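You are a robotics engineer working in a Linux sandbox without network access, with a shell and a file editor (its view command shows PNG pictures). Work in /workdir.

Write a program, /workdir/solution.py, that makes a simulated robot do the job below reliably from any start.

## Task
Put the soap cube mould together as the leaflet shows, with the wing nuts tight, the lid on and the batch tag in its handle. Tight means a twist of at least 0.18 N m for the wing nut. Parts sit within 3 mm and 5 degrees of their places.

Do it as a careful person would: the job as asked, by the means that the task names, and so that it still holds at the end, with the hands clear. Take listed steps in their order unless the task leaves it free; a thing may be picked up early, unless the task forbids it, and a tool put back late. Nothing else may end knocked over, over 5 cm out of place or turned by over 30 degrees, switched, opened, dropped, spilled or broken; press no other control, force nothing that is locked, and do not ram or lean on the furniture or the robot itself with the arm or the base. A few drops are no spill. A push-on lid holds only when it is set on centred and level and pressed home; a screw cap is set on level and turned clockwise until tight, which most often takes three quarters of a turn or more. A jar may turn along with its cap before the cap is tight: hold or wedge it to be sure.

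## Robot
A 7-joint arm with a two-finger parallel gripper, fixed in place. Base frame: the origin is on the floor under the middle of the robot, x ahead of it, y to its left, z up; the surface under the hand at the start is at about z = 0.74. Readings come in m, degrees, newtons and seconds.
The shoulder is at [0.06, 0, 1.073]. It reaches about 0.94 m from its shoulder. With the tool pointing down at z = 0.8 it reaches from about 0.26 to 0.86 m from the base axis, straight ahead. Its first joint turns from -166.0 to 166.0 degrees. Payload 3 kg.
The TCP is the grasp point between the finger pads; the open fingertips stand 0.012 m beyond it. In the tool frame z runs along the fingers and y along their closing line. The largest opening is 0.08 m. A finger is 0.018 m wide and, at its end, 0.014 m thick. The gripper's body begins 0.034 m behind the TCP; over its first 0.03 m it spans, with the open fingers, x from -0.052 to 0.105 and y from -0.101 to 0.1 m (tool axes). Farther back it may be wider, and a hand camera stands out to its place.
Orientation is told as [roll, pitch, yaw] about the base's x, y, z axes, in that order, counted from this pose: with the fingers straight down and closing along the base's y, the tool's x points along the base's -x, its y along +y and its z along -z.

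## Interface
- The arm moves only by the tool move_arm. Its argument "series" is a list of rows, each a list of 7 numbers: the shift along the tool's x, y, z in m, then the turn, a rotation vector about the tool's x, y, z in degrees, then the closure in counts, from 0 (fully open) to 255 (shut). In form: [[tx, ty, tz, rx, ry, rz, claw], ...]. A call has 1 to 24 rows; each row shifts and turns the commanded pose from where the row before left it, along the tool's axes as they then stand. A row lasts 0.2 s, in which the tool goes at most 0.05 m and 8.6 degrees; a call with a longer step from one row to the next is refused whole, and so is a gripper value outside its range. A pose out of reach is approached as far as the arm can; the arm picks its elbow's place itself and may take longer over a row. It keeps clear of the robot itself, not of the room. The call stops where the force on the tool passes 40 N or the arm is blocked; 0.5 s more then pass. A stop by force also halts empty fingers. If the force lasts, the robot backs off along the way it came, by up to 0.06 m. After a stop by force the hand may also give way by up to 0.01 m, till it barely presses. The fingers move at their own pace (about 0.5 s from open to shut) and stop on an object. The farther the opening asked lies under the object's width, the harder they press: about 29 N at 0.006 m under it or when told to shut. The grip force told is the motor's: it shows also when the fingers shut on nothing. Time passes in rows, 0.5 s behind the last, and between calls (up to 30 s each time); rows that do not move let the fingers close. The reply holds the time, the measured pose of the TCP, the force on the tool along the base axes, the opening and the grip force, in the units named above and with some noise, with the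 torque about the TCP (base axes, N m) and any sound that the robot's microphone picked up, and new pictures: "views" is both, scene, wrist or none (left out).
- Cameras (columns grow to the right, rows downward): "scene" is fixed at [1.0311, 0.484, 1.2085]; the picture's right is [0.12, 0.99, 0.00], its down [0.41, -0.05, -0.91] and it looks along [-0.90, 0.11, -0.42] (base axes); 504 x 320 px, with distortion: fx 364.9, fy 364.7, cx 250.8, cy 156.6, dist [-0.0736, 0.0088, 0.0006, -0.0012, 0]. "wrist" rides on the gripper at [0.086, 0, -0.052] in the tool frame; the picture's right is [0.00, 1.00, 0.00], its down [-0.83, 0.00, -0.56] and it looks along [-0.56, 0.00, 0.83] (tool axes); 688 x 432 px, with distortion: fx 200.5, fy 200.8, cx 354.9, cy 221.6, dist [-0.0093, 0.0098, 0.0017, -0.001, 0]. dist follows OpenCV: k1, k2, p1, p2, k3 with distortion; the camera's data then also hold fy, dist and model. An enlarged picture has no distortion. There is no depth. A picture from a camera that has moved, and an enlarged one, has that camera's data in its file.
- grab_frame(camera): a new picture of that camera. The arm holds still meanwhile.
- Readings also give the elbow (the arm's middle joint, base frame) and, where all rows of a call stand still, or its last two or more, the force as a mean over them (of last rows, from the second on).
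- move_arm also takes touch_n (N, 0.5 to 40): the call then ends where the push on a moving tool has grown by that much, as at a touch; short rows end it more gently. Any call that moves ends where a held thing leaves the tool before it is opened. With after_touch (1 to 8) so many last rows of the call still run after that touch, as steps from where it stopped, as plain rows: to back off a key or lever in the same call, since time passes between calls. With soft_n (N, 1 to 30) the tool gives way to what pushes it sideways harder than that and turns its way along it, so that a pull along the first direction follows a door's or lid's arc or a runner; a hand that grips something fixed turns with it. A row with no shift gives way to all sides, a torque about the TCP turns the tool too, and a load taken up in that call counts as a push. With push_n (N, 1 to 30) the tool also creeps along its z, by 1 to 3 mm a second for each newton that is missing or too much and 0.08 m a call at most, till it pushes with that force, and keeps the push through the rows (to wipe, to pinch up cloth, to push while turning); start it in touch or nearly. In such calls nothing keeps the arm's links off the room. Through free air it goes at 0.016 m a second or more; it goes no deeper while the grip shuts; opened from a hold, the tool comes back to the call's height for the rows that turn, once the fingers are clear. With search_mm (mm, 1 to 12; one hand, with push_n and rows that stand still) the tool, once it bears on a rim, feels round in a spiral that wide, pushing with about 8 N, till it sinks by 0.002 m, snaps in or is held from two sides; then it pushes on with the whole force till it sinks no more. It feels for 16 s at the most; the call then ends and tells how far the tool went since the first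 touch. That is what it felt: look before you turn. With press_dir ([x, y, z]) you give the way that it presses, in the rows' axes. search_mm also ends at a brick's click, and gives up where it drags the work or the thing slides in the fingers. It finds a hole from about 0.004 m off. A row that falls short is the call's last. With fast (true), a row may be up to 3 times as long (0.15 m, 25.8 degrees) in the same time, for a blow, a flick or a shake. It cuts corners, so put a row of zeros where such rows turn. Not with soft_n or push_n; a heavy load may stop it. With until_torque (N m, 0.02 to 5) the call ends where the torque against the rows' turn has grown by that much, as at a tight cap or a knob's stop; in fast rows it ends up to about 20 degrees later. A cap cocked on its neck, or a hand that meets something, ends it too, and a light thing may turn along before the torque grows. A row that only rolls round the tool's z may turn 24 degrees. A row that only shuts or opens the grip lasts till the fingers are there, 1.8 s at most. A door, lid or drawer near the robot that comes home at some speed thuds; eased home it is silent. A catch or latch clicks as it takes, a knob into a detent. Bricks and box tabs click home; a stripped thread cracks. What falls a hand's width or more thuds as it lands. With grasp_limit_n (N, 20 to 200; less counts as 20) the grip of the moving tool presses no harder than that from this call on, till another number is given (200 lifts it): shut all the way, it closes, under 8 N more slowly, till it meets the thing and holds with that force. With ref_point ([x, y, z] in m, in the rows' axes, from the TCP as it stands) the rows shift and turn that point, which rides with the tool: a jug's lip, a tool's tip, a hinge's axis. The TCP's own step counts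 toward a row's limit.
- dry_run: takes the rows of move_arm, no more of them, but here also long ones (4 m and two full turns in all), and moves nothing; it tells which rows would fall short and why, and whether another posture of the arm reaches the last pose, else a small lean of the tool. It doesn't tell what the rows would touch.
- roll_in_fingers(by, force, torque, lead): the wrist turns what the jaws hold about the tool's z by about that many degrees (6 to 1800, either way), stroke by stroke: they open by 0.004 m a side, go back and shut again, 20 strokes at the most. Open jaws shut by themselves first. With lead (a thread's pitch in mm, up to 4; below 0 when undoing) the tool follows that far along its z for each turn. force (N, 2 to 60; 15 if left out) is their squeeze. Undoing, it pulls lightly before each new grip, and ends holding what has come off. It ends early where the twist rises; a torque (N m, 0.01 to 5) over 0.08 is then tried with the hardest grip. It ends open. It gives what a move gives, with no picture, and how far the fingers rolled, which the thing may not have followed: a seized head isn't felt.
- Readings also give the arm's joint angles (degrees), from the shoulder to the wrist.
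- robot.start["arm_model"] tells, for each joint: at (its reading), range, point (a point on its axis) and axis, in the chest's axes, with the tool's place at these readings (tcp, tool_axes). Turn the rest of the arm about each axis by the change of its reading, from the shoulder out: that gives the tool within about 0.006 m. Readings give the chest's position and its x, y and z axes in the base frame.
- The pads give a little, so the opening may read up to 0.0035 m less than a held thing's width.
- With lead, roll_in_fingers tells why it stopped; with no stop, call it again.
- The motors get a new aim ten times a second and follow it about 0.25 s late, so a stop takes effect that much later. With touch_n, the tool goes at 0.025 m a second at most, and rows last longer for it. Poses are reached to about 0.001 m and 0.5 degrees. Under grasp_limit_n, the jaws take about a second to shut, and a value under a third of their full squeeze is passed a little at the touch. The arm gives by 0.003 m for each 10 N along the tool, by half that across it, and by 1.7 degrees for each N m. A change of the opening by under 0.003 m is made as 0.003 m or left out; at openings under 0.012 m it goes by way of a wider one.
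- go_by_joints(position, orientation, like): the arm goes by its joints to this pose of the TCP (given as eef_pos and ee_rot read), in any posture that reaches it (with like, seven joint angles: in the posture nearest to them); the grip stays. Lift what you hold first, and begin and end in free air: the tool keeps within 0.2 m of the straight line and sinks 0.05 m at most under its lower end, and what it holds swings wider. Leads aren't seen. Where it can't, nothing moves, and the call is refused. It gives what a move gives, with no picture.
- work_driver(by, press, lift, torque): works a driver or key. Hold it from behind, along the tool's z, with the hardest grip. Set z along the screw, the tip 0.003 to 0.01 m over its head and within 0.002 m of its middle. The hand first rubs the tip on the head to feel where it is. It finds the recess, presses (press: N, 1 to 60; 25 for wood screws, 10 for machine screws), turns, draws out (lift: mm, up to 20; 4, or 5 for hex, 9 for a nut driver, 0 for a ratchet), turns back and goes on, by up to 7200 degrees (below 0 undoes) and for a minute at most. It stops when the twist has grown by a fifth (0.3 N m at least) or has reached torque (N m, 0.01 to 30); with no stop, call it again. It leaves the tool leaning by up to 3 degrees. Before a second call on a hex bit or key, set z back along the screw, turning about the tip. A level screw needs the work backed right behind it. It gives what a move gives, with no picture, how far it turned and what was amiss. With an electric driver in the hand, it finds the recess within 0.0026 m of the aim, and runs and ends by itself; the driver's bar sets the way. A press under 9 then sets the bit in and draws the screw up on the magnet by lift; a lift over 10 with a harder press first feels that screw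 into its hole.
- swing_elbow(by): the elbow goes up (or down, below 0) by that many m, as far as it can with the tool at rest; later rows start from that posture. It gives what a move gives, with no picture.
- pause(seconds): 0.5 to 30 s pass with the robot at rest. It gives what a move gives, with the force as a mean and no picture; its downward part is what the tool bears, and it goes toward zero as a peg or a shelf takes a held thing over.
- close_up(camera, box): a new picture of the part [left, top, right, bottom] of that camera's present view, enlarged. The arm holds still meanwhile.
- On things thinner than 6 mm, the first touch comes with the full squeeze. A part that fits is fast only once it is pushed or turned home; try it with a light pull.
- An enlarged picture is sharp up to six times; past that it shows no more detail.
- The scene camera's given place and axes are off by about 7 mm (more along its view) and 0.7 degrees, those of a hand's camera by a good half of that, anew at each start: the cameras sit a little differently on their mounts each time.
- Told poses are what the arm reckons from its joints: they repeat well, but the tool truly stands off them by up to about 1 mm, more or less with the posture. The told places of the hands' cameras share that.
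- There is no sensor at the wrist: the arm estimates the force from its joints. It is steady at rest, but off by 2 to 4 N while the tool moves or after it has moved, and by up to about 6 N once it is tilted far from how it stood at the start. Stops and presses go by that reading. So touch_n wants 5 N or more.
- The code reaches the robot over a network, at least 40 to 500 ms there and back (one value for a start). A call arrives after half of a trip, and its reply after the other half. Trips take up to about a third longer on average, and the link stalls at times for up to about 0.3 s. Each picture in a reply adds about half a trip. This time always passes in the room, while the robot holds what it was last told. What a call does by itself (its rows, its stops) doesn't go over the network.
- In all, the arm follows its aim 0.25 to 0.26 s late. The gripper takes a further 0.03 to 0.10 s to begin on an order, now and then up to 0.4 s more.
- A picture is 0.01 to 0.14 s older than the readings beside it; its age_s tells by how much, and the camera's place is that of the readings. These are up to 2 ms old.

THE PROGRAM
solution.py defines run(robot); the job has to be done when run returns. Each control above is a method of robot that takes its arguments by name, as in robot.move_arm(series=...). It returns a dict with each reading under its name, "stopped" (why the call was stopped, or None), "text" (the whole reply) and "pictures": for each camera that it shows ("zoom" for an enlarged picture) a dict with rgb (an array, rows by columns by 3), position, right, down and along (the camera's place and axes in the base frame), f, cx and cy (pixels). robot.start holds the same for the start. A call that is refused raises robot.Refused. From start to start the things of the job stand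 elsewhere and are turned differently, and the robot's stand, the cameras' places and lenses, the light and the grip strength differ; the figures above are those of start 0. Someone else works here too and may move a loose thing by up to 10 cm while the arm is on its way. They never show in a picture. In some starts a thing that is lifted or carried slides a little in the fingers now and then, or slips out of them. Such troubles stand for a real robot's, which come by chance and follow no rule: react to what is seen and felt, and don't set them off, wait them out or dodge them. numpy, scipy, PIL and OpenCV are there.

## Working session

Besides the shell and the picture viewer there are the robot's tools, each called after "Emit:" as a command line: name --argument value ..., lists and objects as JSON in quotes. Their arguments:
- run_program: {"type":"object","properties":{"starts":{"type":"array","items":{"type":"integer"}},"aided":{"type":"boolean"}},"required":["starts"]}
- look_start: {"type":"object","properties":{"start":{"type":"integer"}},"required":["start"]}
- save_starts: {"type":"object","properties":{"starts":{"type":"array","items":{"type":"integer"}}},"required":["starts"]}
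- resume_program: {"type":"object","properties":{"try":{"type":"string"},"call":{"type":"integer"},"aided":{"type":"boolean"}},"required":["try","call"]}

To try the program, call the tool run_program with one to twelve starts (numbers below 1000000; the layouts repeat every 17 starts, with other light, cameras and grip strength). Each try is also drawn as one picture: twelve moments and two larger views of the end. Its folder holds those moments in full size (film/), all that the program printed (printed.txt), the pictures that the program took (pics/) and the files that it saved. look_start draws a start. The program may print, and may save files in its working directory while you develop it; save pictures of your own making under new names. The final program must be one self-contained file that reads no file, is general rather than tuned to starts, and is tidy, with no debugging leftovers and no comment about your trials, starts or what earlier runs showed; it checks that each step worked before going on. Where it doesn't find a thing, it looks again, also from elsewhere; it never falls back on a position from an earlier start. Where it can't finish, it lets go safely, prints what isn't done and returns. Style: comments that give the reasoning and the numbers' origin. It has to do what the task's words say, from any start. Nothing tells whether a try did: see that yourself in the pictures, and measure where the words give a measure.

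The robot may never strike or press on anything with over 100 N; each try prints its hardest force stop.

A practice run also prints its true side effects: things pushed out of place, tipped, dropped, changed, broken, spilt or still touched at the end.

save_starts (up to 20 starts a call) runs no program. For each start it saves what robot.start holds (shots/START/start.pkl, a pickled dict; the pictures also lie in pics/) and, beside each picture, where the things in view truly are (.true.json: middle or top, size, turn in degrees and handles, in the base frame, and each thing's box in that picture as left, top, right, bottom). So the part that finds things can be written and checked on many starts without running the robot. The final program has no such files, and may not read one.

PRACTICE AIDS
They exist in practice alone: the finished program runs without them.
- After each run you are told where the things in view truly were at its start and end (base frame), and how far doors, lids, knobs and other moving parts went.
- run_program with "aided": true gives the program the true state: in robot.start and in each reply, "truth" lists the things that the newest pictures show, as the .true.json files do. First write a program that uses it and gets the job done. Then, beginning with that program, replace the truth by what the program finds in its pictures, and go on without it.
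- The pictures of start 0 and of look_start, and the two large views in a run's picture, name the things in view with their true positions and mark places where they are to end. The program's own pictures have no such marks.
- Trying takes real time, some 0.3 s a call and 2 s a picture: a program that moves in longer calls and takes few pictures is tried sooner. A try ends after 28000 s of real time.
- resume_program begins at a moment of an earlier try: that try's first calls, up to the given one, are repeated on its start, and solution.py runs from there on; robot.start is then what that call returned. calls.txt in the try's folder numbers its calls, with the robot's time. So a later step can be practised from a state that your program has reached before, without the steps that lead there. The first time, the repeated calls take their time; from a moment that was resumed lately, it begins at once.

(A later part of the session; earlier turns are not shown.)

```bash
cd /workdir; wc -l src/*.py dev/*.py
```

```text
   93 src/a_head.py
  250 src/b_shapes.py
  260 src/c_vision.py
  178 src/d_arm.py
   93 src/f_plan.py
  188 src/g_job.py
   10 dev/build.py
   82 dev/dims.py
   48 dev/dv.py
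   39 dev/lib0.py
   40 dev/meas.py
   11 dev/reach.py
   39 dev/rec.py
    7 dev/sf.py
   15 dev/show.py
   29 dev/t1.py
   24 dev/t2.py
   10 dev/t3.py
   12 dev/t4.py
   10 dev/t5.py
    9 dev/t6.py
    6 dev/t7.py
   18 dev/t8.py
   14 dev/t9.py
   20 dev/x_aided.py
   15 dev/x_survey.py
   24 dev/x_t.py
 1544 total
```

```bash
cd /workdir; cat src/a_head.py src/b_shapes.py
```

```text
"""Puts the soap cube mould together in the order of its leaflet.

The fits between the parts are about half a millimetre, finer than the cameras' told places and the
arm's told pose. So every part is described by its edges (sizes measured on the kit), the hand camera
is calibrated on the mould's base, and before each insertion the held part and its seat are measured
in the same picture, where those errors cancel.

Lengths are in m and angles in degrees, except in the parts' drawings, which are in mm.
A pose is a 4 x 4 matrix in the robot's base frame.
"""
import functools
import itertools

import cv2
import numpy as np
from scipy import ndimage
from scipy.optimize import least_squares
from scipy.spatial import ConvexHull
from scipy.spatial.transform import Rotation

MM = 0.001
TABLE = 0.74  # the height of the table, as the task gives it


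# ---------------------------------------------------------------------------------------- poses

def pose(position=(0, 0, 0), rotation=None):
    matrix = np.eye(4)
    matrix[:3, 3] = position
    if rotation is not None:
        matrix[:3, :3] = rotation
    return matrix


def shift(x=0.0, y=0.0, z=0.0):
    return pose((x, y, z))


def turn(axis, degrees):
    return pose(rotation=Rotation.from_euler(axis, degrees, degrees=True).as_matrix())


def inv(matrix):
    return np.linalg.inv(matrix)


def from_step(step):
    """The pose of a step: three shifts and a rotation vector in degrees."""
    return pose(step[:3], Rotation.from_rotvec(step[3:], degrees=True).as_matrix())


def to_step(matrix):
    return np.r_[matrix[:3, 3], Rotation.from_matrix(matrix[:3, :3]).as_rotvec(degrees=True)]


def apply(matrix, points):
    return np.asarray(points) @ matrix[:3, :3].T + matrix[:3, 3]


def unit(vectors):
    return vectors / (np.linalg.norm(vectors, axis=-1, keepdims=True) + 1e-12)


def wrap(degrees, period=360):
    return (degrees + period / 2) % period - period / 2


def heading(vector):
    return np.degrees(np.arctan2(vector[1], vector[0]))


def yaw_of(matrix):
    return heading(matrix[:3, 0])


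def tilt_of(matrix):
    return np.degrees(np.arccos(np.clip(matrix[2, 2], -1, 1)))


def standing(position, yaw):
    return pose(position) @ turn('z', yaw)


def raised(matrix, height):
    return shift(z=height) @ matrix


def distance(a, b):
    return np.linalg.norm(a[:3, 3] - b[:3, 3])


DOWN = turn('y', 180)  # the tool's axes at roll = pitch = yaw = 0


# ------------------------------------------------------------------------------ the parts' drawings

class Shape:
    """A thing as a camera sees it: pieces of edge, round rods, and convex solids that hide edges.

    It is drawn in mm, with the origin in the middle of its foot, x along it and z up.
    """
    FACES = 12  # every solid is padded to this many faces, so that all are tested in one array

    def __init__(self, name, size, piece=7.0):
        self.name, self.size, self.piece = name, np.array(size) * MM, piece
        self.points, self.reaches = np.zeros((0, 3)), np.zeros((0, 3))
        self.solids, self.rods = np.zeros((0, self.FACES, 4)), []

    def line(self, a, b):
        a, b = np.array(a, float), np.array(b, float)
        count = max(1, round(np.linalg.norm(b - a) / self.piece))
        along = (np.arange(count)[:, None] + 0.5) / count
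        self._add(a + along * (b - a), np.tile(0.3 * (b - a) / count, (count, 1)))

    def loop(self, corners):
        for a, b in zip(corners, [*corners[1:], corners[0]]):
            self.line(a, b)

    def rectangle(self, half_x, half_y, z, y=0.0):
        self.loop([(i * half_x, y + j * half_y, z) for i, j in ((1, 1), (-1, 1), (-1, -1), (1, -1))])

    def ring(self, centre, radius, count=12):
        angle = (np.arange(count) + 0.5) * 2 * np.pi / count
        spoke = radius * np.c_[np.cos(angle), np.sin(angle), 0 * angle]
        self._add(centre + spoke, 0.12 * np.cross((0, 0, 1), spoke))

    def solid(self, corners):
        # 0.15 mm undersize, so that a solid doesn't hide its own visible edges.
        faces = np.unique(ConvexHull(np.array(corners, float)).equations.round(5), axis=0)
        faces[:, 3] = (faces[:, 3] + 0.15) * MM
        self.solids = np.concatenate([self.solids, [np.resize(faces, (self.FACES, 4))]])

    def block(self, xs, ys, zs):
        self.solid(list(itertools.product(xs, ys, zs)))

    def prism(self, xs, ys, zs):
        """A block with all its edges."""
        self.block(xs, ys, zs)
        for a, b in itertools.combinations(itertools.product(xs, ys, zs), 2):
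            if np.count_nonzero(np.subtract(a, b)) == 1:
                self.line(a, b)

    def box(self, half_x, half_y, low, high):
        self.prism((-half_x, half_x), (-half_y, half_y), (low, high))

    def rod(self, x, y, heights, radii):
        """An upright cylinder or cone: where its outline lies depends on the camera."""
        angles = np.arange(10) * np.pi / 5
        self.solid([(x + r * np.cos(a), y + r * np.sin(a), z) for z, r in zip(heights, radii) for a in angles])
        count = max(2, round((heights[1] - heights[0]) / self.piece))
        for part in (np.arange(count) + 0.5) / count:
            z, radius = (np.interp(part, (0, 1), ends) for ends in (heights, radii))
            self.rods.append(np.array([x, y, z, radius, 0.3 * (heights[1] - heights[0]) / count]) * MM)

    def _add(self, points, reaches):
        self.points = np.r_[self.points, points * MM]
        self.reaches = np.r_[self.reaches, reaches * MM]

    def edges(self, eye):
        """The middles and half lengths of all pieces of edge, for a camera at `eye` (shape's frame)."""
        if not self.rods:
            return self.points, self.reaches
        rods = np.array(self.rods)
        side = unit(np.cross((0, 0, 1), eye - rods[:, :3])) * rods[:, 3:4]
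        up = rods[:, 4:] * (0, 0, 1)
        return np.r_[self.points, rods[:, :3] + side, rods[:, :3] - side], np.r_[self.reaches, up, up]

    def corners(self):
        x, y, z = self.size
        return np.array(list(itertools.product((-x / 2, x / 2), (-y / 2, y / 2), (0, z))))


CROSS_X = (-61.1, -20.4, 20.4, 61.1)  # where the short dividers stand: five cells along the mould
CROSS_Y = (-20.5, 20.5)               # where the long dividers stand: three cells across it
STUD_X, STUD_Y, STUD_TOP = 124.7, 70.0, 68.5
END_GROOVE_X = 106.2                  # the middle of the grooves that take the short walls
WALL_HEIGHT, BAR_HEIGHT, BASE_HEIGHT, LINER = 50.0, 10.0, 20.0, 0.7
RIB_HEIGHT, LID_HEIGHT, SLOT_DEPTH = 6.0, 36.0, 16.0
HUB_HEIGHT, THROAT = 10.1, 4.0


def slot(x):
    """A divider's slot: 4 mm wide, with a 6.6 mm mouth. (mouth, side, side, mouth) along x."""
    return x - 3.3, x - 2, x + 2, x + 3.3


def teeth(half, cuts):
    """What is left between the cuts, each as (mouth, side, side, mouth) along x."""
    return np.r_[-half, -half, np.ravel(cuts), half, half].reshape(-1, 4)[:, [1, 0, 3, 2]]


def draw_wall(name, length, thickness, cuts, depth):
    """A wall with upright grooves in its -y face; they widen in their top 4 mm."""
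    shape = Shape(name, (length, thickness, WALL_HEIGHT))
    half, back, top, throat = length / 2, thickness / 2, WALL_HEIGHT, WALL_HEIGHT - THROAT
    floor = depth - back
    shape.block((-half, half), (floor, back), (0, top))
    outline = [(half, back, top), (-half, back, top)]
    for mouth_0, side_0, side_1, mouth_1 in teeth(half, cuts):
        profile = ((side_0, 0), (side_0, throat), (mouth_0, top), (mouth_1, top), (side_1, throat), (side_1, 0))
        shape.solid([(x, y, z) for x, z in profile for y in (-back, floor + 1)])
        outline += [(mouth_0, floor, top), (mouth_0, -back, top), (mouth_1, -back, top), (mouth_1, floor, top)]
        shape.line((side_0, -back, 0), (side_1, -back, 0))
        for side, mouth in ((side_0, mouth_0), (side_1, mouth_1)):
            shape.line((side, -back, 0), (side, -back, throat))
            shape.line((side, -back, throat), (mouth, -back, top))
            if side != mouth:
                shape.line((side, -back, throat), (side, floor, throat))
    shape.loop(outline)
    shape.line((-half, back, 0), (half, back, 0))
    for x in (-half, half):
        shape.line((x, back, 0), (x, back, top))
        shape.line((x, back, 0), (x, -back, 0))
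    return shape


def draw_long_wall():
    wide = (98.3, 99.6, 112.75, 112.75)  # only its inner side has a lead-in
    shape = draw_wall('long wall', 276, 20, [[-x for x in wide[::-1]], *map(slot, CROSS_X), wide], 6.0)
    for x in (-STUD_X, STUD_X):
        shape.ring((x, 0, WALL_HEIGHT), 4.6)
    return shape


def draw_divider(name, length, crossings, slots_up):
    """A 3 mm plate, 44 mm high, slotted to half its height."""
    shape = Shape(name, (length, 3, 44))
    half = length / 2
    spine, rim = (0, 44) if slots_up else (44, 0)
    throat = rim + (-3 if slots_up else 3)
    shape.block((-half, half), (-1.5, 1.5), (spine, 22))
    outline = [(half, spine), (-half, spine)]
    for mouth_0, side_0, side_1, mouth_1 in teeth(half, [slot(x) for x in crossings]):
        shape.block((mouth_0, mouth_1), (-1.5, 1.5), (spine, rim))
        outline += [(side_0, 22), (side_0, throat), (mouth_0, rim), (mouth_1, rim), (side_1, throat), (side_1, 22)]
    for y in (-1.5, 1.5):
        shape.loop([(x, y, z) for x, z in outline])
    for x, z in outline:
        if z == 44:
            shape.line((x, -1.5, z), (x, 1.5, z))
    return shape


def draw_plain(name, size, piece=7.0):
    shape = Shape(name, size, piece)
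    shape.box(size[0] / 2, size[1] / 2, 0, size[2])
    return shape


def draw_bar():
    shape = draw_plain('clamp bar', (172, 35.8, BAR_HEIGHT))
    for x in (-STUD_Y, STUD_Y):
        shape.ring((x, 0, BAR_HEIGHT), 4.8)
    return shape


def draw_base():
    """Unlike the others it has its origin in its top face, on which the mould is built."""
    shape = Shape('base', (290, 180, STUD_TOP))
    shape.box(144.8, 89.8, -16.5, 0)
    shape.rectangle(100.15, 60.15, LINER)
    for x, y in itertools.product((-STUD_X, STUD_X), (-STUD_Y, STUD_Y)):
        shape.rod(x, y, (0, STUD_TOP - 1), (4, 4))
        shape.ring((x, y, STUD_TOP), 3, 8)
    return shape


def draw_lid():
    """The pane is clear: it hides nothing, and the ribs under it show."""
    shape = Shape('lid', (209, 160, LID_HEIGHT))
    for z in (RIB_HEIGHT, RIB_HEIGHT + 4):
        shape.rectangle(104.5, 79.9, z)
    for y in (-53.4, 53.4):
        shape.rectangle(98.2, 4.9, RIB_HEIGHT, y)
    shape.box(46, 9.5, RIB_HEIGHT + 4, LID_HEIGHT)
    shape.rectangle(38, 2.65, LID_HEIGHT)
    return shape


def draw_nut():
    shape = Shape('wing nut', (33, 17, 19), piece=3.0)
    shape.rod(0, 0, (0, HUB_HEIGHT), (8.3, 7.5))
    for z, radius in ((0, 8.3), (HUB_HEIGHT, 7.5)):
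        shape.ring((0, 0, z), radius, 16)
        shape.ring((0, 0, z), 4.25)
    wing = ((6.7, HUB_HEIGHT), (10.6, 19.0), (14.4, 19.0), (16.5, 14.4), (13.8, 6.2), (8.0, 3.2))
    for side in (-1, 1):
        shape.solid([(side * x, y, z) for x, z in wing for y in (-1.7, 1.7)])
        for (x0, z0), (x1, z1) in zip(wing, wing[1:]):
            shape.line((side * x1, -1.7, z1), (side * x1, 1.7, z1))
            for y in (-1.7, 1.7):
                shape.line((side * x0, y, z0), (side * x1, y, z1))
    return shape


BASE = draw_base()
LONG_WALL = draw_long_wall()
SHORT_WALL = draw_wall('short wall', 129.7, 11.7, [slot(y) for y in CROSS_Y], 4.5)
LONG_DIVIDER = draw_divider('long divider', 207, CROSS_X, slots_up=True)
SHORT_DIVIDER = draw_divider('short divider', 130, CROSS_Y, slots_up=False)
BAR = draw_bar()
LID = draw_lid()
TAG = draw_plain('batch tag', (74, 2.2, 50), piece=5.0)
NUT = draw_nut()


@functools.lru_cache
def draw_hand(opening):
    """The fingers, the body and the camera on its stalk, in the tool's frame; the opening is in mm."""
    shape = Shape('hand', (0, 0, 0))
    inner = opening / 2
    for side in (-1, 1):
        shape.prism((-9.3, 9.3), (side * inner, side * (inner + 14.5)), (-7, 12.3))
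        shape.solid([(x, side * (inner + y), z)
                     for x in (-11, 11) for y, z in ((8, -6), (15, -6), (27, -27), (27, -34), (10, -34))])
    shape.prism((-21, 21), (-101, 101), (-42, -34))
    shape.prism((-32, 32), (-101, 101), (-110, -42))
    shape.prism((-52, -32), (-25, 25), (-110, -45))
    shape.prism((32, 105), (-45, 45), (-90, -38))
    return shape


class Part:
    """A shape at a place. Of a part in the mould, `seat` is the place where it belongs."""

    def __init__(self, shape, place, seat=None):
        self.shape, self.place, self.seat = shape, place, seat

    def corners(self):
        return apply(self.place, self.shape.corners())

    def solids(self):
        """The solids as faces (a, b, c, d); inside is where all of a solid's faces give less than zero."""
        return self.shape.solids @ inv(self.place)

    def gap_to(self, others):
        """About the least distance to the other parts."""
        def least(part, solids):
            points = apply(part.place, part.shape.points)
            depths = (points @ solids[..., :3].reshape(-1, 3).T).reshape(len(points), -1, Shape.FACES) + solids[..., 3]
            return depths.max(axis=2).min()

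        return min((min(least(self, other.solids()), least(other, self.solids())) for other in others), default=1.0)
```

```bash
cd /workdir; cat src/c_vision.py
```

```text
# --------------------------------------------------------------------------- pictures and edge fits

def told_camera(picture):
    axes = np.array([picture['right'], picture['down'], picture['along']]).T
    return pose(picture['position'], Rotation.from_matrix(axes).as_matrix())


class View:
    """A picture with its camera's pose, the tool's pose at the time, and the hand's bulk in it."""

    def __init__(self, picture, camera, tool=None, opening=0.0):
        self.rgb = np.asarray(picture['rgb'], np.float32)
        self.focal = np.array([picture['f'], picture.get('fy', picture['f'])])
        self.centre = np.array([picture['cx'], picture['cy']])
        self.dist = picture.get('dist')
        self.extent = np.array(self.rgb.shape[1::-1])
        self.camera, self.tool = camera, tool
        self.hand = np.zeros((0, Shape.FACES, 4))
        if tool is not None:
            # 1 mm oversize, so that no edge of the hand is taken for a part's.
            solids = Part(draw_hand(round(opening / MM)), tool).solids() - (0, 0, 0, MM)
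            self.hand = solids[(solids @ camera[:, 3]).max(axis=1) > 0]

    @property
    def eye(self):
        return self.camera[:3, 3]

    def project(self, points):
        local = (np.asarray(points) - self.eye) @ self.camera[:3, :3]
        # What lies behind the camera is thrown far out of the picture.
        xy = np.where(local[..., 2:] > 0.005, local[..., :2] / np.maximum(local[..., 2:], 0.005), 9.0)
        if self.dist is not None:
            k1, k2, p1, p2 = self.dist[:4]
            x, y = xy[..., 0], xy[..., 1]
            r = np.minimum(x * x + y * y, 2.0 * np.sum((self.extent / 2 / self.focal) ** 2))
            gain = 1 + k1 * r + k2 * r * r
            xy = np.stack([x * gain + 2 * p1 * x * y + p2 * (r + 2 * x * x),
                           y * gain + 2 * p2 * x * y + p1 * (r + 2 * y * y)], -1)
        return xy * self.focal + self.centre

    def inside(self, pixels, margin=2):
        return np.all((pixels > margin) & (pixels < self.extent - 1 - margin), axis=-1)

    def sample(self, pixels):
        """Colours at a two-dimensional array of pixels."""
        return cv2.remap(self.rgb, pixels.astype(np.float32), None, cv2.INTER_LINEAR, borderMode=cv2.BORDER_REPLICATE)

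    def hidden(self, points, solids):
        """Which points have one of the solids between them and the camera."""
        if not len(solids):
            return np.zeros(len(points), bool)
        start = (solids[..., :3] @ self.eye + solids[..., 3]).astype(np.float32)
        rate = ((points - self.eye) @ solids[..., :3].reshape(-1, 3).T).astype(np.float32).reshape(-1, *start.shape)
        crossing = -start / np.where(np.abs(rate) < 1e-9, np.float32(1e-9), rate)
        enter = np.where(rate <= -1e-9, crossing, 0).max(axis=2)
        leave = np.where(rate > -1e-9, crossing, 1).min(axis=2)
        return (np.maximum(enter, 0) < np.minimum(leave, 1)).any(axis=1)


class Edges:
    """The visible edge pieces of some parts in one view, and the colour steps found across each."""
    STEP = 0.5      # px between the samples of a profile
    FAINT = 0.012   # colour change per px, as a part of the brightness, that is just told from grain

    def __init__(self, view, parts, others, reach):
        self.view = view
        points, reaches, owners = [], [], []
        for index, part in enumerate(parts):
            middles, halves = part.shape.edges(apply(inv(part.place), view.eye))
            points.append(apply(part.place, middles))
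            reaches.append(halves @ part.place[:3, :3].T)
            owners.append(np.full(len(middles), index))
        points, reaches, owners = (np.concatenate(each) for each in (points, reaches, owners))
        pixels = view.project(points)
        along = view.project(points + reaches) - pixels
        keep = view.inside(pixels, 4) & (np.linalg.norm(along, axis=1) > 0.25)
        solids = np.concatenate([view.hand, *(part.solids() for part in [*parts, *others])])
        keep[keep] = ~view.hidden(points[keep], solids)
        self.points, self.pixels, self.owners, along = points[keep], pixels[keep], owners[keep], along[keep]
        self.normals = unit(along[:, ::-1] * (1, -1))
        self.pixel_size = np.linalg.norm(self.points - view.eye, axis=1) / view.focal[0]
        if keep.any():
            self._find_steps(along, min(60, 3 + reach / self.pixel_size.min()))

    def _find_steps(self, along, span):
        count = int(span / self.STEP) + 4
        self.offsets = np.arange(-count, count + 1) * self.STEP
        across = self.pixels[:, None] + self.offsets[:, None] * self.normals[:, None]
        profile = np.mean([self.view.sample(across + part * along[:, None]) for part in np.linspace(-1, 1, 5)], axis=0)
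        slope = np.linalg.norm(ndimage.gaussian_filter1d(profile, 1.4, axis=1, order=1), axis=2) / self.STEP
        contrast = slope / (np.linalg.norm(profile, axis=2) + 40)
        before, after = np.roll(slope, 1, axis=1), np.roll(slope, -1, axis=1)
        peak = (slope > before) & (slope >= after) & (contrast > 0.5 * self.FAINT) & self.view.inside(across)
        peak[:, [0, -1]] = False
        # A parabola through three samples places each step to about a twentieth of a pixel.
        self.steps = self.offsets + 0.5 * self.STEP * (before - after) / np.minimum(before - 2 * slope + after, -1e-6)
        self.strength = np.where(peak, contrast ** 2 / (contrast ** 2 + (2 * self.FAINT) ** 2), 0)

    def jacobian(self, pivot):
        """How many px each piece moves across itself for a step (m, degrees) made in the pivot's frame."""
        local = apply(inv(pivot), self.points)
        moves = [np.tile(axis, (len(local), 1)) for axis in np.eye(3)]
        moves += [np.cross(axis, local) * np.pi / 180 for axis in np.eye(3)]
        tiny = 1e-5
        return np.stack([np.sum((self.view.project(self.points + tiny * move @ pivot[:3, :3].T) - self.pixels)
                                * self.normals, axis=1) / tiny for move in moves], axis=1)

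    def votes(self, steps, jacobian, blur):
        """For each step, the sum of the strengths found where it would move the pieces."""
        moving = np.any(jacobian, axis=1)
        width = np.maximum(0.7, blur / self.pixel_size[moving, None]) / self.STEP
        strength, table = self.strength[moving], self.strength[moving]
        for k in range(1, min(int(2.5 * width.max(initial=0)) + 1, len(self.offsets))):
            weight = np.exp(-0.5 * (k / width) ** 2)
            table[:, k:] = np.maximum(table[:, k:], weight * strength[:, :-k])
            table[:, :-k] = np.maximum(table[:, :-k], weight * strength[:, k:])
        moved = steps @ jacobian[moving].T.astype(np.float32)
        index = np.clip(np.rint((moved - self.offsets[0]) / self.STEP).astype(np.int32), 0, len(self.offsets) - 1)
        return table[np.arange(len(table)), index].sum(axis=-1)

    def match(self, moved, width):
        """The best step near each expected move: its distance from there (px) and its weight."""
        gaps = self.steps - moved[:, None]
        weights = self.strength * np.exp(-0.5 * np.minimum(gaps / np.reshape(width, (-1, 1)), 20) ** 2)
        rows, best = np.arange(len(moved)), weights.argmax(axis=1)
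        return np.where(weights[rows, best] > 0, gaps[rows, best], 0), weights[rows, best]


class Freedom:
    """A way in which some parts may be off together, in all views or in just one.

    `spread` is how far (m, degrees, along and about the pivot's axes) they may be expected to be off;
    a zero holds that direction. `search` is how far to try every pose first, which keeps a row of like
    edges from catching the fit.
    """

    def __init__(self, parts, spread, search=None, pivot=None, view=None):
        self.parts, self.view, self.search = parts, view, search
        self.pivot = parts[0].place if pivot is None else pivot
        self.spread = np.maximum(spread, 1e-7)
        self.step = np.zeros(6)

    @property
    def motion(self):
        return self.pivot @ from_step(self.step) @ inv(self.pivot)

    def moves(self, part, view):
        return part in self.parts and self.view in (None, view)


class Fit:
    """Moves parts by their freedoms until their edges lie on the colour steps in the views.

    The freedoms are searched in their order; `others` only hide edges.
    """

    def __init__(self, views, freedoms, others=()):
        self.views, self.freedoms, self.others = views, freedoms, others
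        self.parts = list(dict.fromkeys(part for freedom in freedoms for part in freedom.parts))
        self.owners, self.weights = np.zeros(0, int), np.zeros(0)
        for freedom in freedoms:
            if freedom.search is not None:
                self._search(freedom)
        for slack in (0.8 * MM, 0.25 * MM):
            self._settle(slack)

    def place_of(self, part, view=None):
        place = part.place
        for freedom in reversed(self.freedoms):
            if freedom.moves(part, view):
                place = freedom.motion @ place
        return place

    def found(self, parts):
        """How many visible edge pieces of these parts were found, and how many there are."""
        mine = np.isin(self.owners, [self.parts.index(part) for part in parts])
        return self.weights[mine].sum(), mine.sum()

    def support_of(self, parts):
        """The share of their visible edges that was found, 0 to 1; a handful of edges proves nothing."""
        found, count = self.found(parts)
        return found / max(count, 20)

    @property
    def place(self):
        return self.place_of(self.parts[0])

    @property
    def support(self):
        return self.support_of(self.parts)

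    def _edges(self, reach, freedoms):
        """For each view: the edges, and how they move with these freedoms."""
        for view in self.views:
            edges = Edges(view, [Part(part.shape, self.place_of(part, view)) for part in self.parts], self.others, reach)
            if len(edges.points):
                moved = (np.array([freedom.moves(part, view) for part in self.parts]) for freedom in freedoms)
                yield edges, np.hstack([edges.jacobian(freedom.motion @ freedom.pivot) * mask[edges.owners, None]
                                        for freedom, mask in zip(freedoms, moved)])

    def _search(self, freedom):
        arm = max(np.linalg.norm(part.shape.size[:2]) / 2 for part in freedom.parts) * np.pi / 180
        lengths = np.array(freedom.search) * (1, 1, 1, arm, arm, arm)
        # A grid of some 4000 poses, evenly spaced in what they move the edges by.
        pitch = max(0.3 * MM, (np.prod(2 * lengths[lengths > 0]) / 4000) ** (1 / np.count_nonzero(lengths)))
        axes = [np.linspace(-far, far, 2 * int(np.ceil(length / pitch)) + 1) for far, length in zip(freedom.search, lengths)]
        grid = np.stack(np.meshgrid(*axes), -1).reshape(-1, 6).astype(np.float32)
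        votes = -0.5 * np.sum((grid / freedom.spread) ** 2, axis=1)
        for edges, jacobian in self._edges(np.linalg.norm(lengths), [freedom]):
            votes += edges.votes(grid, jacobian, 0.6 * pitch)
        freedom.step = grid[np.argmax(votes)].astype(float)

    def _settle(self, slack):
        found = list(self._edges(3 * slack, self.freedoms))
        if not found:
            return
        steps = np.concatenate([freedom.step for freedom in self.freedoms])
        prior = np.diag(np.concatenate([freedom.spread for freedom in self.freedoms]) ** -2.0)
        change = np.zeros_like(steps)
        for narrowing in (1.5, 1.0, 1.0, 0.8, 0.7, 0.7):
            normal, pull = prior.copy(), -prior @ (steps + change)
            for edges, jacobian in found:
                gaps, weights = edges.match(jacobian @ change, narrowing * np.hypot(0.8, slack / edges.pixel_size))
                # A step is placed to 0.4 px and drawn to 0.1 mm; neighbours share their errors, hence the 4.
                weights = weights / (4 * (0.4 ** 2 + (0.1 * MM / edges.pixel_size) ** 2))
                normal += (jacobian.T * weights) @ jacobian
                pull += (jacobian.T * weights) @ gaps
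            change += np.linalg.solve(normal, pull)
        for freedom, step, doubt in zip(self.freedoms, change.reshape(-1, 6), np.diag(np.linalg.inv(normal)).reshape(-1, 6)):
            freedom.step, freedom.doubt = to_step(from_step(freedom.step) @ from_step(step)), np.sqrt(doubt)
        self.owners = np.concatenate([edges.owners for edges, _ in found])
        self.weights = np.concatenate([edges.match(jacobian @ change, np.hypot(1.0, 0.4 * MM / edges.pixel_size))[1]
                                       for edges, jacobian in found])


def fit_part(part, views, spread, search=None, others=()):
    return Fit(views, [Freedom([part], spread, search)], others)


def calibrate(views, base, mount):
    """The hand camera's true pose on the tool and the base's pose, from views of the base."""
    sightings = []
    for view in views:
        fit = fit_part(Part(BASE, base), [view], (0.01, 0.01, 0.01, 1, 1, 2), (0.01, 0.01, 0.008, 0, 0, 1.5))
        fit = fit_part(Part(BASE, fit.place), [view], (0.005, 0.005, 0.005, 1, 1, 1), (0.002, 0.002, 0, 0.6, 0.6, 0))
        if fit.support > 0.5:
            sightings.append((view.tool, inv(view.camera) @ fit.place))
    if len(sightings) < 4:
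        raise Trouble('the base was not seen well enough')

    def misfits(steps):
        # The arm stands about 0.5 mm and 0.1 degree off its told pose; the camera 4 mm and 0.4 degree off its own.
        place, camera = base @ from_step(steps[:6]), mount @ from_step(steps[6:])
        offsets = [to_step(inv(tool) @ place @ inv(seen) @ inv(camera)) for tool, seen in sightings]
        return np.r_[np.ravel(offsets / np.repeat((0.5 * MM, 0.1), 3)), steps[6:] / np.repeat((4 * MM, 0.4), 3)]

    result = least_squares(misfits, np.zeros(12), x_scale=np.tile(np.repeat((MM, 0.1), 3), 2), loss='soft_l1')
    dbg('  mount', mmdeg(result.x[6:]), 'base', (base @ from_step(result.x[:6]))[:3, 3] * 1e3, 'tilt', tilt_of(base @ from_step(result.x[:6])), 'rms', np.std(result.fun), np.abs(result.fun).max())
    return base @ from_step(result.x[:6]), mount @ from_step(result.x[6:])
```

```bash
cd /workdir; cat src/d_arm.py src/f_plan.py
```

```text
# ---------------------------------------------------------------------------------------- the arm

class Trouble(Exception):
    """A step that didn't work."""


def tool_pose(position, yaw):
    """The tool pointing straight down; its hand camera then looks along `yaw`."""
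    return standing(position, yaw) @ DOWN


def tool_yaw(tool):
    return yaw_of(tool @ DOWN)


class Arm:
    """Motion in the base frame, and the cameras' pictures as views."""
    ROW_SHIFT, ROW_TURN = 0.045, 8.0  # a little under what a row may do
    WIDEST = 0.08
    # From the arm's model: shoulder to wrist at full stretch, wrist to the last axis, and along that to the TCP.
    STRETCH, WRIST_OFFSET, HAND_LENGTH = 0.7194, 0.088, 0.207
    # A held wall hangs 50 mm under the TCP and a move by joints may sink 50 mm; the studs are 97 mm high.
    TRAVEL_HEIGHT = TABLE + 0.21

    def __init__(self, robot):
        self.robot, self.claw = robot, 0
        self._read(robot.start)
        self.aim = self.tool  # the commanded pose, from which the rows count
        model = robot.start['arm_model']
        self.shoulder = np.array(robot.start['chest position']) + model['point'][0]
        self.wrist_range = model['range'][6]
        self.lenses = robot.start['pictures']
        self.told_mount = inv(self.tool) @ told_camera(self.lenses['wrist'])
        # The hand camera in the tool's frame and the scene camera in the base frame; both are calibrated later.
        self.mount, self.room_camera = self.told_mount, told_camera(self.lenses['scene'])

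    def _read(self, reply):
        self.tool = pose(reply['eef_pos'], Rotation.from_euler('xyz', reply['ee_rot'], degrees=True).as_matrix()) @ DOWN
        self.force, self.torque = np.array(reply['wrist_force']), np.array(reply['wrist_torque'])
        self.opening, self.joints = reply['gripper_width'], np.array(reply['joint angles'])
        self.reply = reply
        if reply['stopped']:
            dbg('   stopped:', reply['stopped'][:150], self.force, self.torque, self.opening)
            self.aim = self.tool
        return reply['stopped']

    def call(self, control, **arguments):
        try:
            return getattr(self.robot, control)(**arguments)
        except self.robot.Refused as refusal:
            raise Trouble(f'{control} was refused: {refusal}') from None

    # What the arm can reach

    def spare_reach(self, tool):
        """How far the arm is from its full stretch; below zero the pose is out of reach."""
        to_last_joint = tool[:3, 3] - self.HAND_LENGTH * tool[:3, 2] - self.shoulder
        along = to_last_joint @ tool[:3, 2]
        across = np.sqrt(to_last_joint @ to_last_joint - along ** 2)
        return self.STRETCH - np.hypot(along, across - self.WRIST_OFFSET)

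    def bearing(self, point):
        return heading(point - self.shoulder)

    def wrist_angle(self, tool):
        """The last joint's angle with the elbow straight up, within the turn that centres on its range."""
        middle = np.mean(self.wrist_range)
        return middle + wrap(self.bearing(tool[:3, 3]) - tool_yaw(tool) - middle)

    def wrist_room(self, tool):
        """Degrees that the last joint has left to its nearer stop."""
        angle = self.wrist_angle(tool)
        return min(angle - self.wrist_range[0], self.wrist_range[1] - angle)

    def reaches(self, tool):
        """Poses are still met to 0.5 mm at 1.5 mm from full stretch."""
        return self.spare_reach(tool) > 1.5 * MM and self.wrist_room(tool) > 6

    def within_reach(self, tool):
        """The pose, drawn in towards the shoulder as far as that is needed."""
        inward = turn('z', self.bearing(tool[:3, 3]))[:3, 0] * -MM
        while self.spare_reach(tool) < 2 * MM:
            tool = shift(*inward) @ tool
        return tool

    def overhead(self, tool):
        return self.within_reach(raised(tool, max(0.0, self.TRAVEL_HEIGHT - tool[2, 3])))

    # Motion

    def fly(self, target):
        """A move through free air, by the joints; it always ends with the elbow up."""
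        like = [self.bearing(target[:3, 3]), 25, 0, 105, 0, 50, self.wrist_angle(target)]
        orientation = Rotation.from_matrix((target @ DOWN)[:3, :3]).as_euler('xyz', degrees=True)
        stopped = self._read(self.call('go_by_joints', position=target[:3, 3].tolist(),
                                       orientation=orientation.tolist(), like=[float(angle) for angle in like]))
        self.aim = self.tool
        return stopped

    def rows(self, steps, **options):
        """Runs steps that count in the tool's own frame. Returns why the arm stopped, if it did."""
        for first in range(0, len(steps), 24):
            batch = steps[first:first + 24]
            reply = self.call('move_arm', series=[[*map(float, step), self.claw] for step in batch], **options)
            for step in batch:
                self.aim = self.aim @ from_step(step)
            if self._read(reply):
                return reply['stopped']
        return None

    def follow(self, path, rest=0, **options):
        """One row for each pose. Rows of rest at the end let the arm settle from 0.7 mm to 0.3 mm."""
        steps = [to_step(inv(a) @ b) for a, b in zip([self.aim, *path], path)]
        return self.rows(steps + [np.zeros(6)] * rest, **options)

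    def move(self, *targets, speed=0.15, **options):
        """Straight moves from one target to the next."""
        path = [self.aim]
        for target in targets:
            start, whole = path[-1], to_step(inv(path[-1]) @ target)
            count = int(max(1, np.ceil(np.linalg.norm(whole[:3]) / min(self.ROW_SHIFT, 0.2 * speed)),
                            np.ceil(np.linalg.norm(whole[3:]) / self.ROW_TURN)))
            path += [start @ from_step(whole * (k + 1) / count) for k in range(count)]
        return self.follow(path[1:], **options)

    def rise(self):
        if self.aim[2, 3] < self.TRAVEL_HEIGHT - 0.005:
            return self.move(self.overhead(self.aim))
        return None

    def travel(self, target):
        """Up, across and down to a pose in free air."""
        above = self.overhead(target)
        stopped = self.rise() or self.fly(above) or self.move(target, rest=1)
        if stopped:
            raise Trouble(f'the arm was stopped on its way: {stopped}')

    def settle(self, target):
        """Takes out what the arm is still off by. It ignores changes under 0.5 mm and 0.3 degrees,
        so a small correction goes by way of a pose 2 mm back and turned by a degree."""
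        for _ in range(2):
            error = to_step(inv(self.tool) @ target)
            dbg('   settle', mmdeg(error))
            if np.linalg.norm(error[:3]) < 0.35 * MM and np.linalg.norm(error[3:]) < 0.15:
                return
            aim = self.aim @ from_step(error)
            self.follow([aim @ shift(z=-2 * MM) @ turn('z', 1.2), aim], rest=1)

    def jaws(self, opening, **options):
        self.claw = int(np.clip(round(255 * (1 - opening / self.WIDEST)), 0, 255))
        self.rows([np.zeros(6)], **options)

    # Pictures

    def _picture(self, name, camera, points):
        """A picture, enlarged as far as it still shows these points (six times at the most)."""
        whole = View(self.lenses[name], camera)
        pixels = np.clip(whole.project(points), 0, whole.extent)
        low, high = pixels.min(axis=0), pixels.max(axis=0)
        half = whole.extent / 2 * np.clip(np.max((high - low + 12) / whole.extent), 1 / 6, 1)
        middle = np.clip((low + high) / 2, half, whole.extent - half)
        return self.call('close_up', camera=name, box=np.r_[middle - half, middle + half].tolist())['pictures']['zoom']

    def look(self, points):
        picture = self._picture('wrist', self.tool @ self.mount, points)
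        tool = told_camera(picture) @ inv(self.told_mount)
        return View(picture, tool @ self.mount, tool, self.opening)

    def look_from_room(self, points):
        return View(self._picture('scene', self.room_camera, points), self.room_camera, self.tool, self.opening)

    def viewpoint(self, point, yaw, away, lean=0.0, slant=20.0):
        """The tool's pose from which the hand camera sees a point `slant` degrees ahead of straight down."""
        tool = turn('z', yaw) @ turn('y', lean) @ DOWN
        sight = (turn('z', yaw) @ turn('y', -slant))[:3, :3] @ (0, 0, -away)
        return self.within_reach(shift(*(point - sight - tool[:3, :3] @ self.mount[:3, 3])) @ tool)


# ------------------------------------------------------------------------------- seats and grasps

BOTH_WAYS = (np.eye(4), turn('z', 180))


class Seat:
    """Where a part belongs on the base (mm, degrees), the kind of part that guides it there, and the
    height at which it meets that guide. A part without grooves may go in either way round."""

    def __init__(self, shape, position, yaw, guide, entry, either_way=False):
        self.shape, self.guide, self.entry = shape, guide, (entry - position[2]) * MM
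        self.place = standing(np.array(position) * MM, yaw)
        self.ways = BOTH_WAYS if either_way else BOTH_WAYS[:1]


LID_LEVEL = WALL_HEIGHT - RIB_HEIGHT
# The leaflet's steps. Of a pair the far one goes first. The short walls aim 0.3 mm inward, at the lead-in.
WALLS_AND_DIVIDERS = [
    *(Seat(LONG_WALL, (0, side * STUD_Y, 0), 90 - 90 * side, BASE, STUD_TOP) for side in (1, -1)),
    *(Seat(SHORT_WALL, (side * (END_GROOVE_X - 0.3), 0, 0), -90 * side, LONG_WALL, WALL_HEIGHT) for side in (1, -1)),
    *(Seat(LONG_DIVIDER, (0, y, LINER), 0, SHORT_WALL, WALL_HEIGHT, True) for y in CROSS_Y[::-1]),
    *(Seat(SHORT_DIVIDER, (x, 0, LINER), 90, LONG_WALL, WALL_HEIGHT, True) for x in CROSS_X)]
BARS = [Seat(BAR, (side * STUD_X, 0, WALL_HEIGHT), 90, BASE, STUD_TOP, True) for side in (1, -1)]
NUTS = [Seat(NUT, (i * STUD_X, j * STUD_Y, WALL_HEIGHT + BAR_HEIGHT), 0, BASE, STUD_TOP)
        for i, j in ((1, 1), (-1, -1), (-1, 1), (1, -1))]
LID_AND_TAG = [Seat(LID, (0, 0, LID_LEVEL), 0, BASE, WALL_HEIGHT + BAR_HEIGHT, True),
               Seat(TAG, (0, 0, LID_LEVEL + LID_HEIGHT - SLOT_DEPTH), 0, LID, LID_LEVEL + LID_HEIGHT, True)]

# How each part is held (mm): the width between the pads, the TCP's height over the part's foot, and how
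# far off the middle the grasp may be. The pads lie 12 to 17 mm deep; on a bar they stay over the short wall.
HOLDS = {LONG_WALL: (20, 45, 30), SHORT_WALL: (11.7, 46, 45), LONG_DIVIDER: (3, 42, 88), SHORT_DIVIDER: (3, 42, 40),
         BAR: (35.8, 13.7, 20), LID: (19, 30, 30), TAG: (2.2, 48, 20)}
RACKED, RACK_LEAN = (LONG_DIVIDER, SHORT_DIVIDER, TAG), 7


class Grasp:
    """The tool on a part: `along` it from its middle, the camera at one end or the other, pitched about
    the closing line. For more reach it may come rolled over; the part then lines up with the pads."""

    def __init__(self, shape, along, end, pitch, roll):
        self.along, self.pitch, self.roll = along, pitch, roll
        self.width, height, _ = np.array(HOLDS[shape]) * MM
        self.opening = self.width + 11 * MM
        self.shape, self.end, self.height = shape, end, height

    @property
    def tool(self):
        """The tool in the frame of the part that it holds."""
        return shift(self.along, 0, self.height) @ turn('y', self.pitch) @ turn('z', self.end) @ DOWN

    def at(self, place):
        """The tool's pose for taking the part. A plate leans with it, about the middle of its rack's slot."""
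        lean = np.clip(self.roll, -RACK_LEAN, RACK_LEAN) if self.shape in RACKED else 0
        leaning = place @ shift(z=4 * MM) @ turn('x', lean) @ shift(z=self.height - 4 * MM)
        return leaning @ turn('x', self.roll - lean) @ shift(z=-self.height) @ self.tool

    def awkwardness(self):
        return (self.along / 0.04) ** 2 + (self.pitch / 9) ** 2 + (self.roll / 3) ** 2


@functools.lru_cache
def grasps_for(shape):
    """All grasps, the plainest first."""
    rolls = range(-16, 17, 2) if shape is not BAR else (0,)
    grid = itertools.product(np.linspace(-1, 1, 11) * HOLDS[shape][2] * MM, (0, 180), range(-24, 25, 4), rolls)
    return sorted((Grasp(shape, *choice) for choice in grid), key=Grasp.awkwardness)


def hand_gap(tool, opening, parts):
    near = [part for part in parts if distance(part.place, tool) < 0.3]
    return Part(draw_hand(round(opening / MM)), tool).gap_to(near)


def grasps_on(arm, part, around):
    """The grasps on a part that the arm reaches with the hand clear of the parts around."""
    for grasp in grasps_for(part.shape):
        tool = grasp.at(part.place)
        if arm.reaches(tool) and hand_gap(tool, grasp.opening, around) > 1.5 * MM:
            yield grasp


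def plan(arm, part, target, ways, entry, around):
    """The plainest grasp that also serves at the target, with the way round that the part goes there."""
    # Of two ways round, the one with the smaller swing keeps the part's ends off the surroundings.
    ways = sorted(ways, key=lambda way: abs(wrap(yaw_of(target @ way) - yaw_of(part.place))))
    for grasp in grasps_on(arm, part, around):
        for way in ways:
            tool = target @ way @ grasp.tool
            if arm.reaches(tool) and arm.reaches(raised(tool, entry + 5 * MM)) and hand_gap(tool, grasp.opening, around) > MM:
                return grasp, way
    raise Trouble(f'no grasp on the {part.shape.name} is within reach')
```

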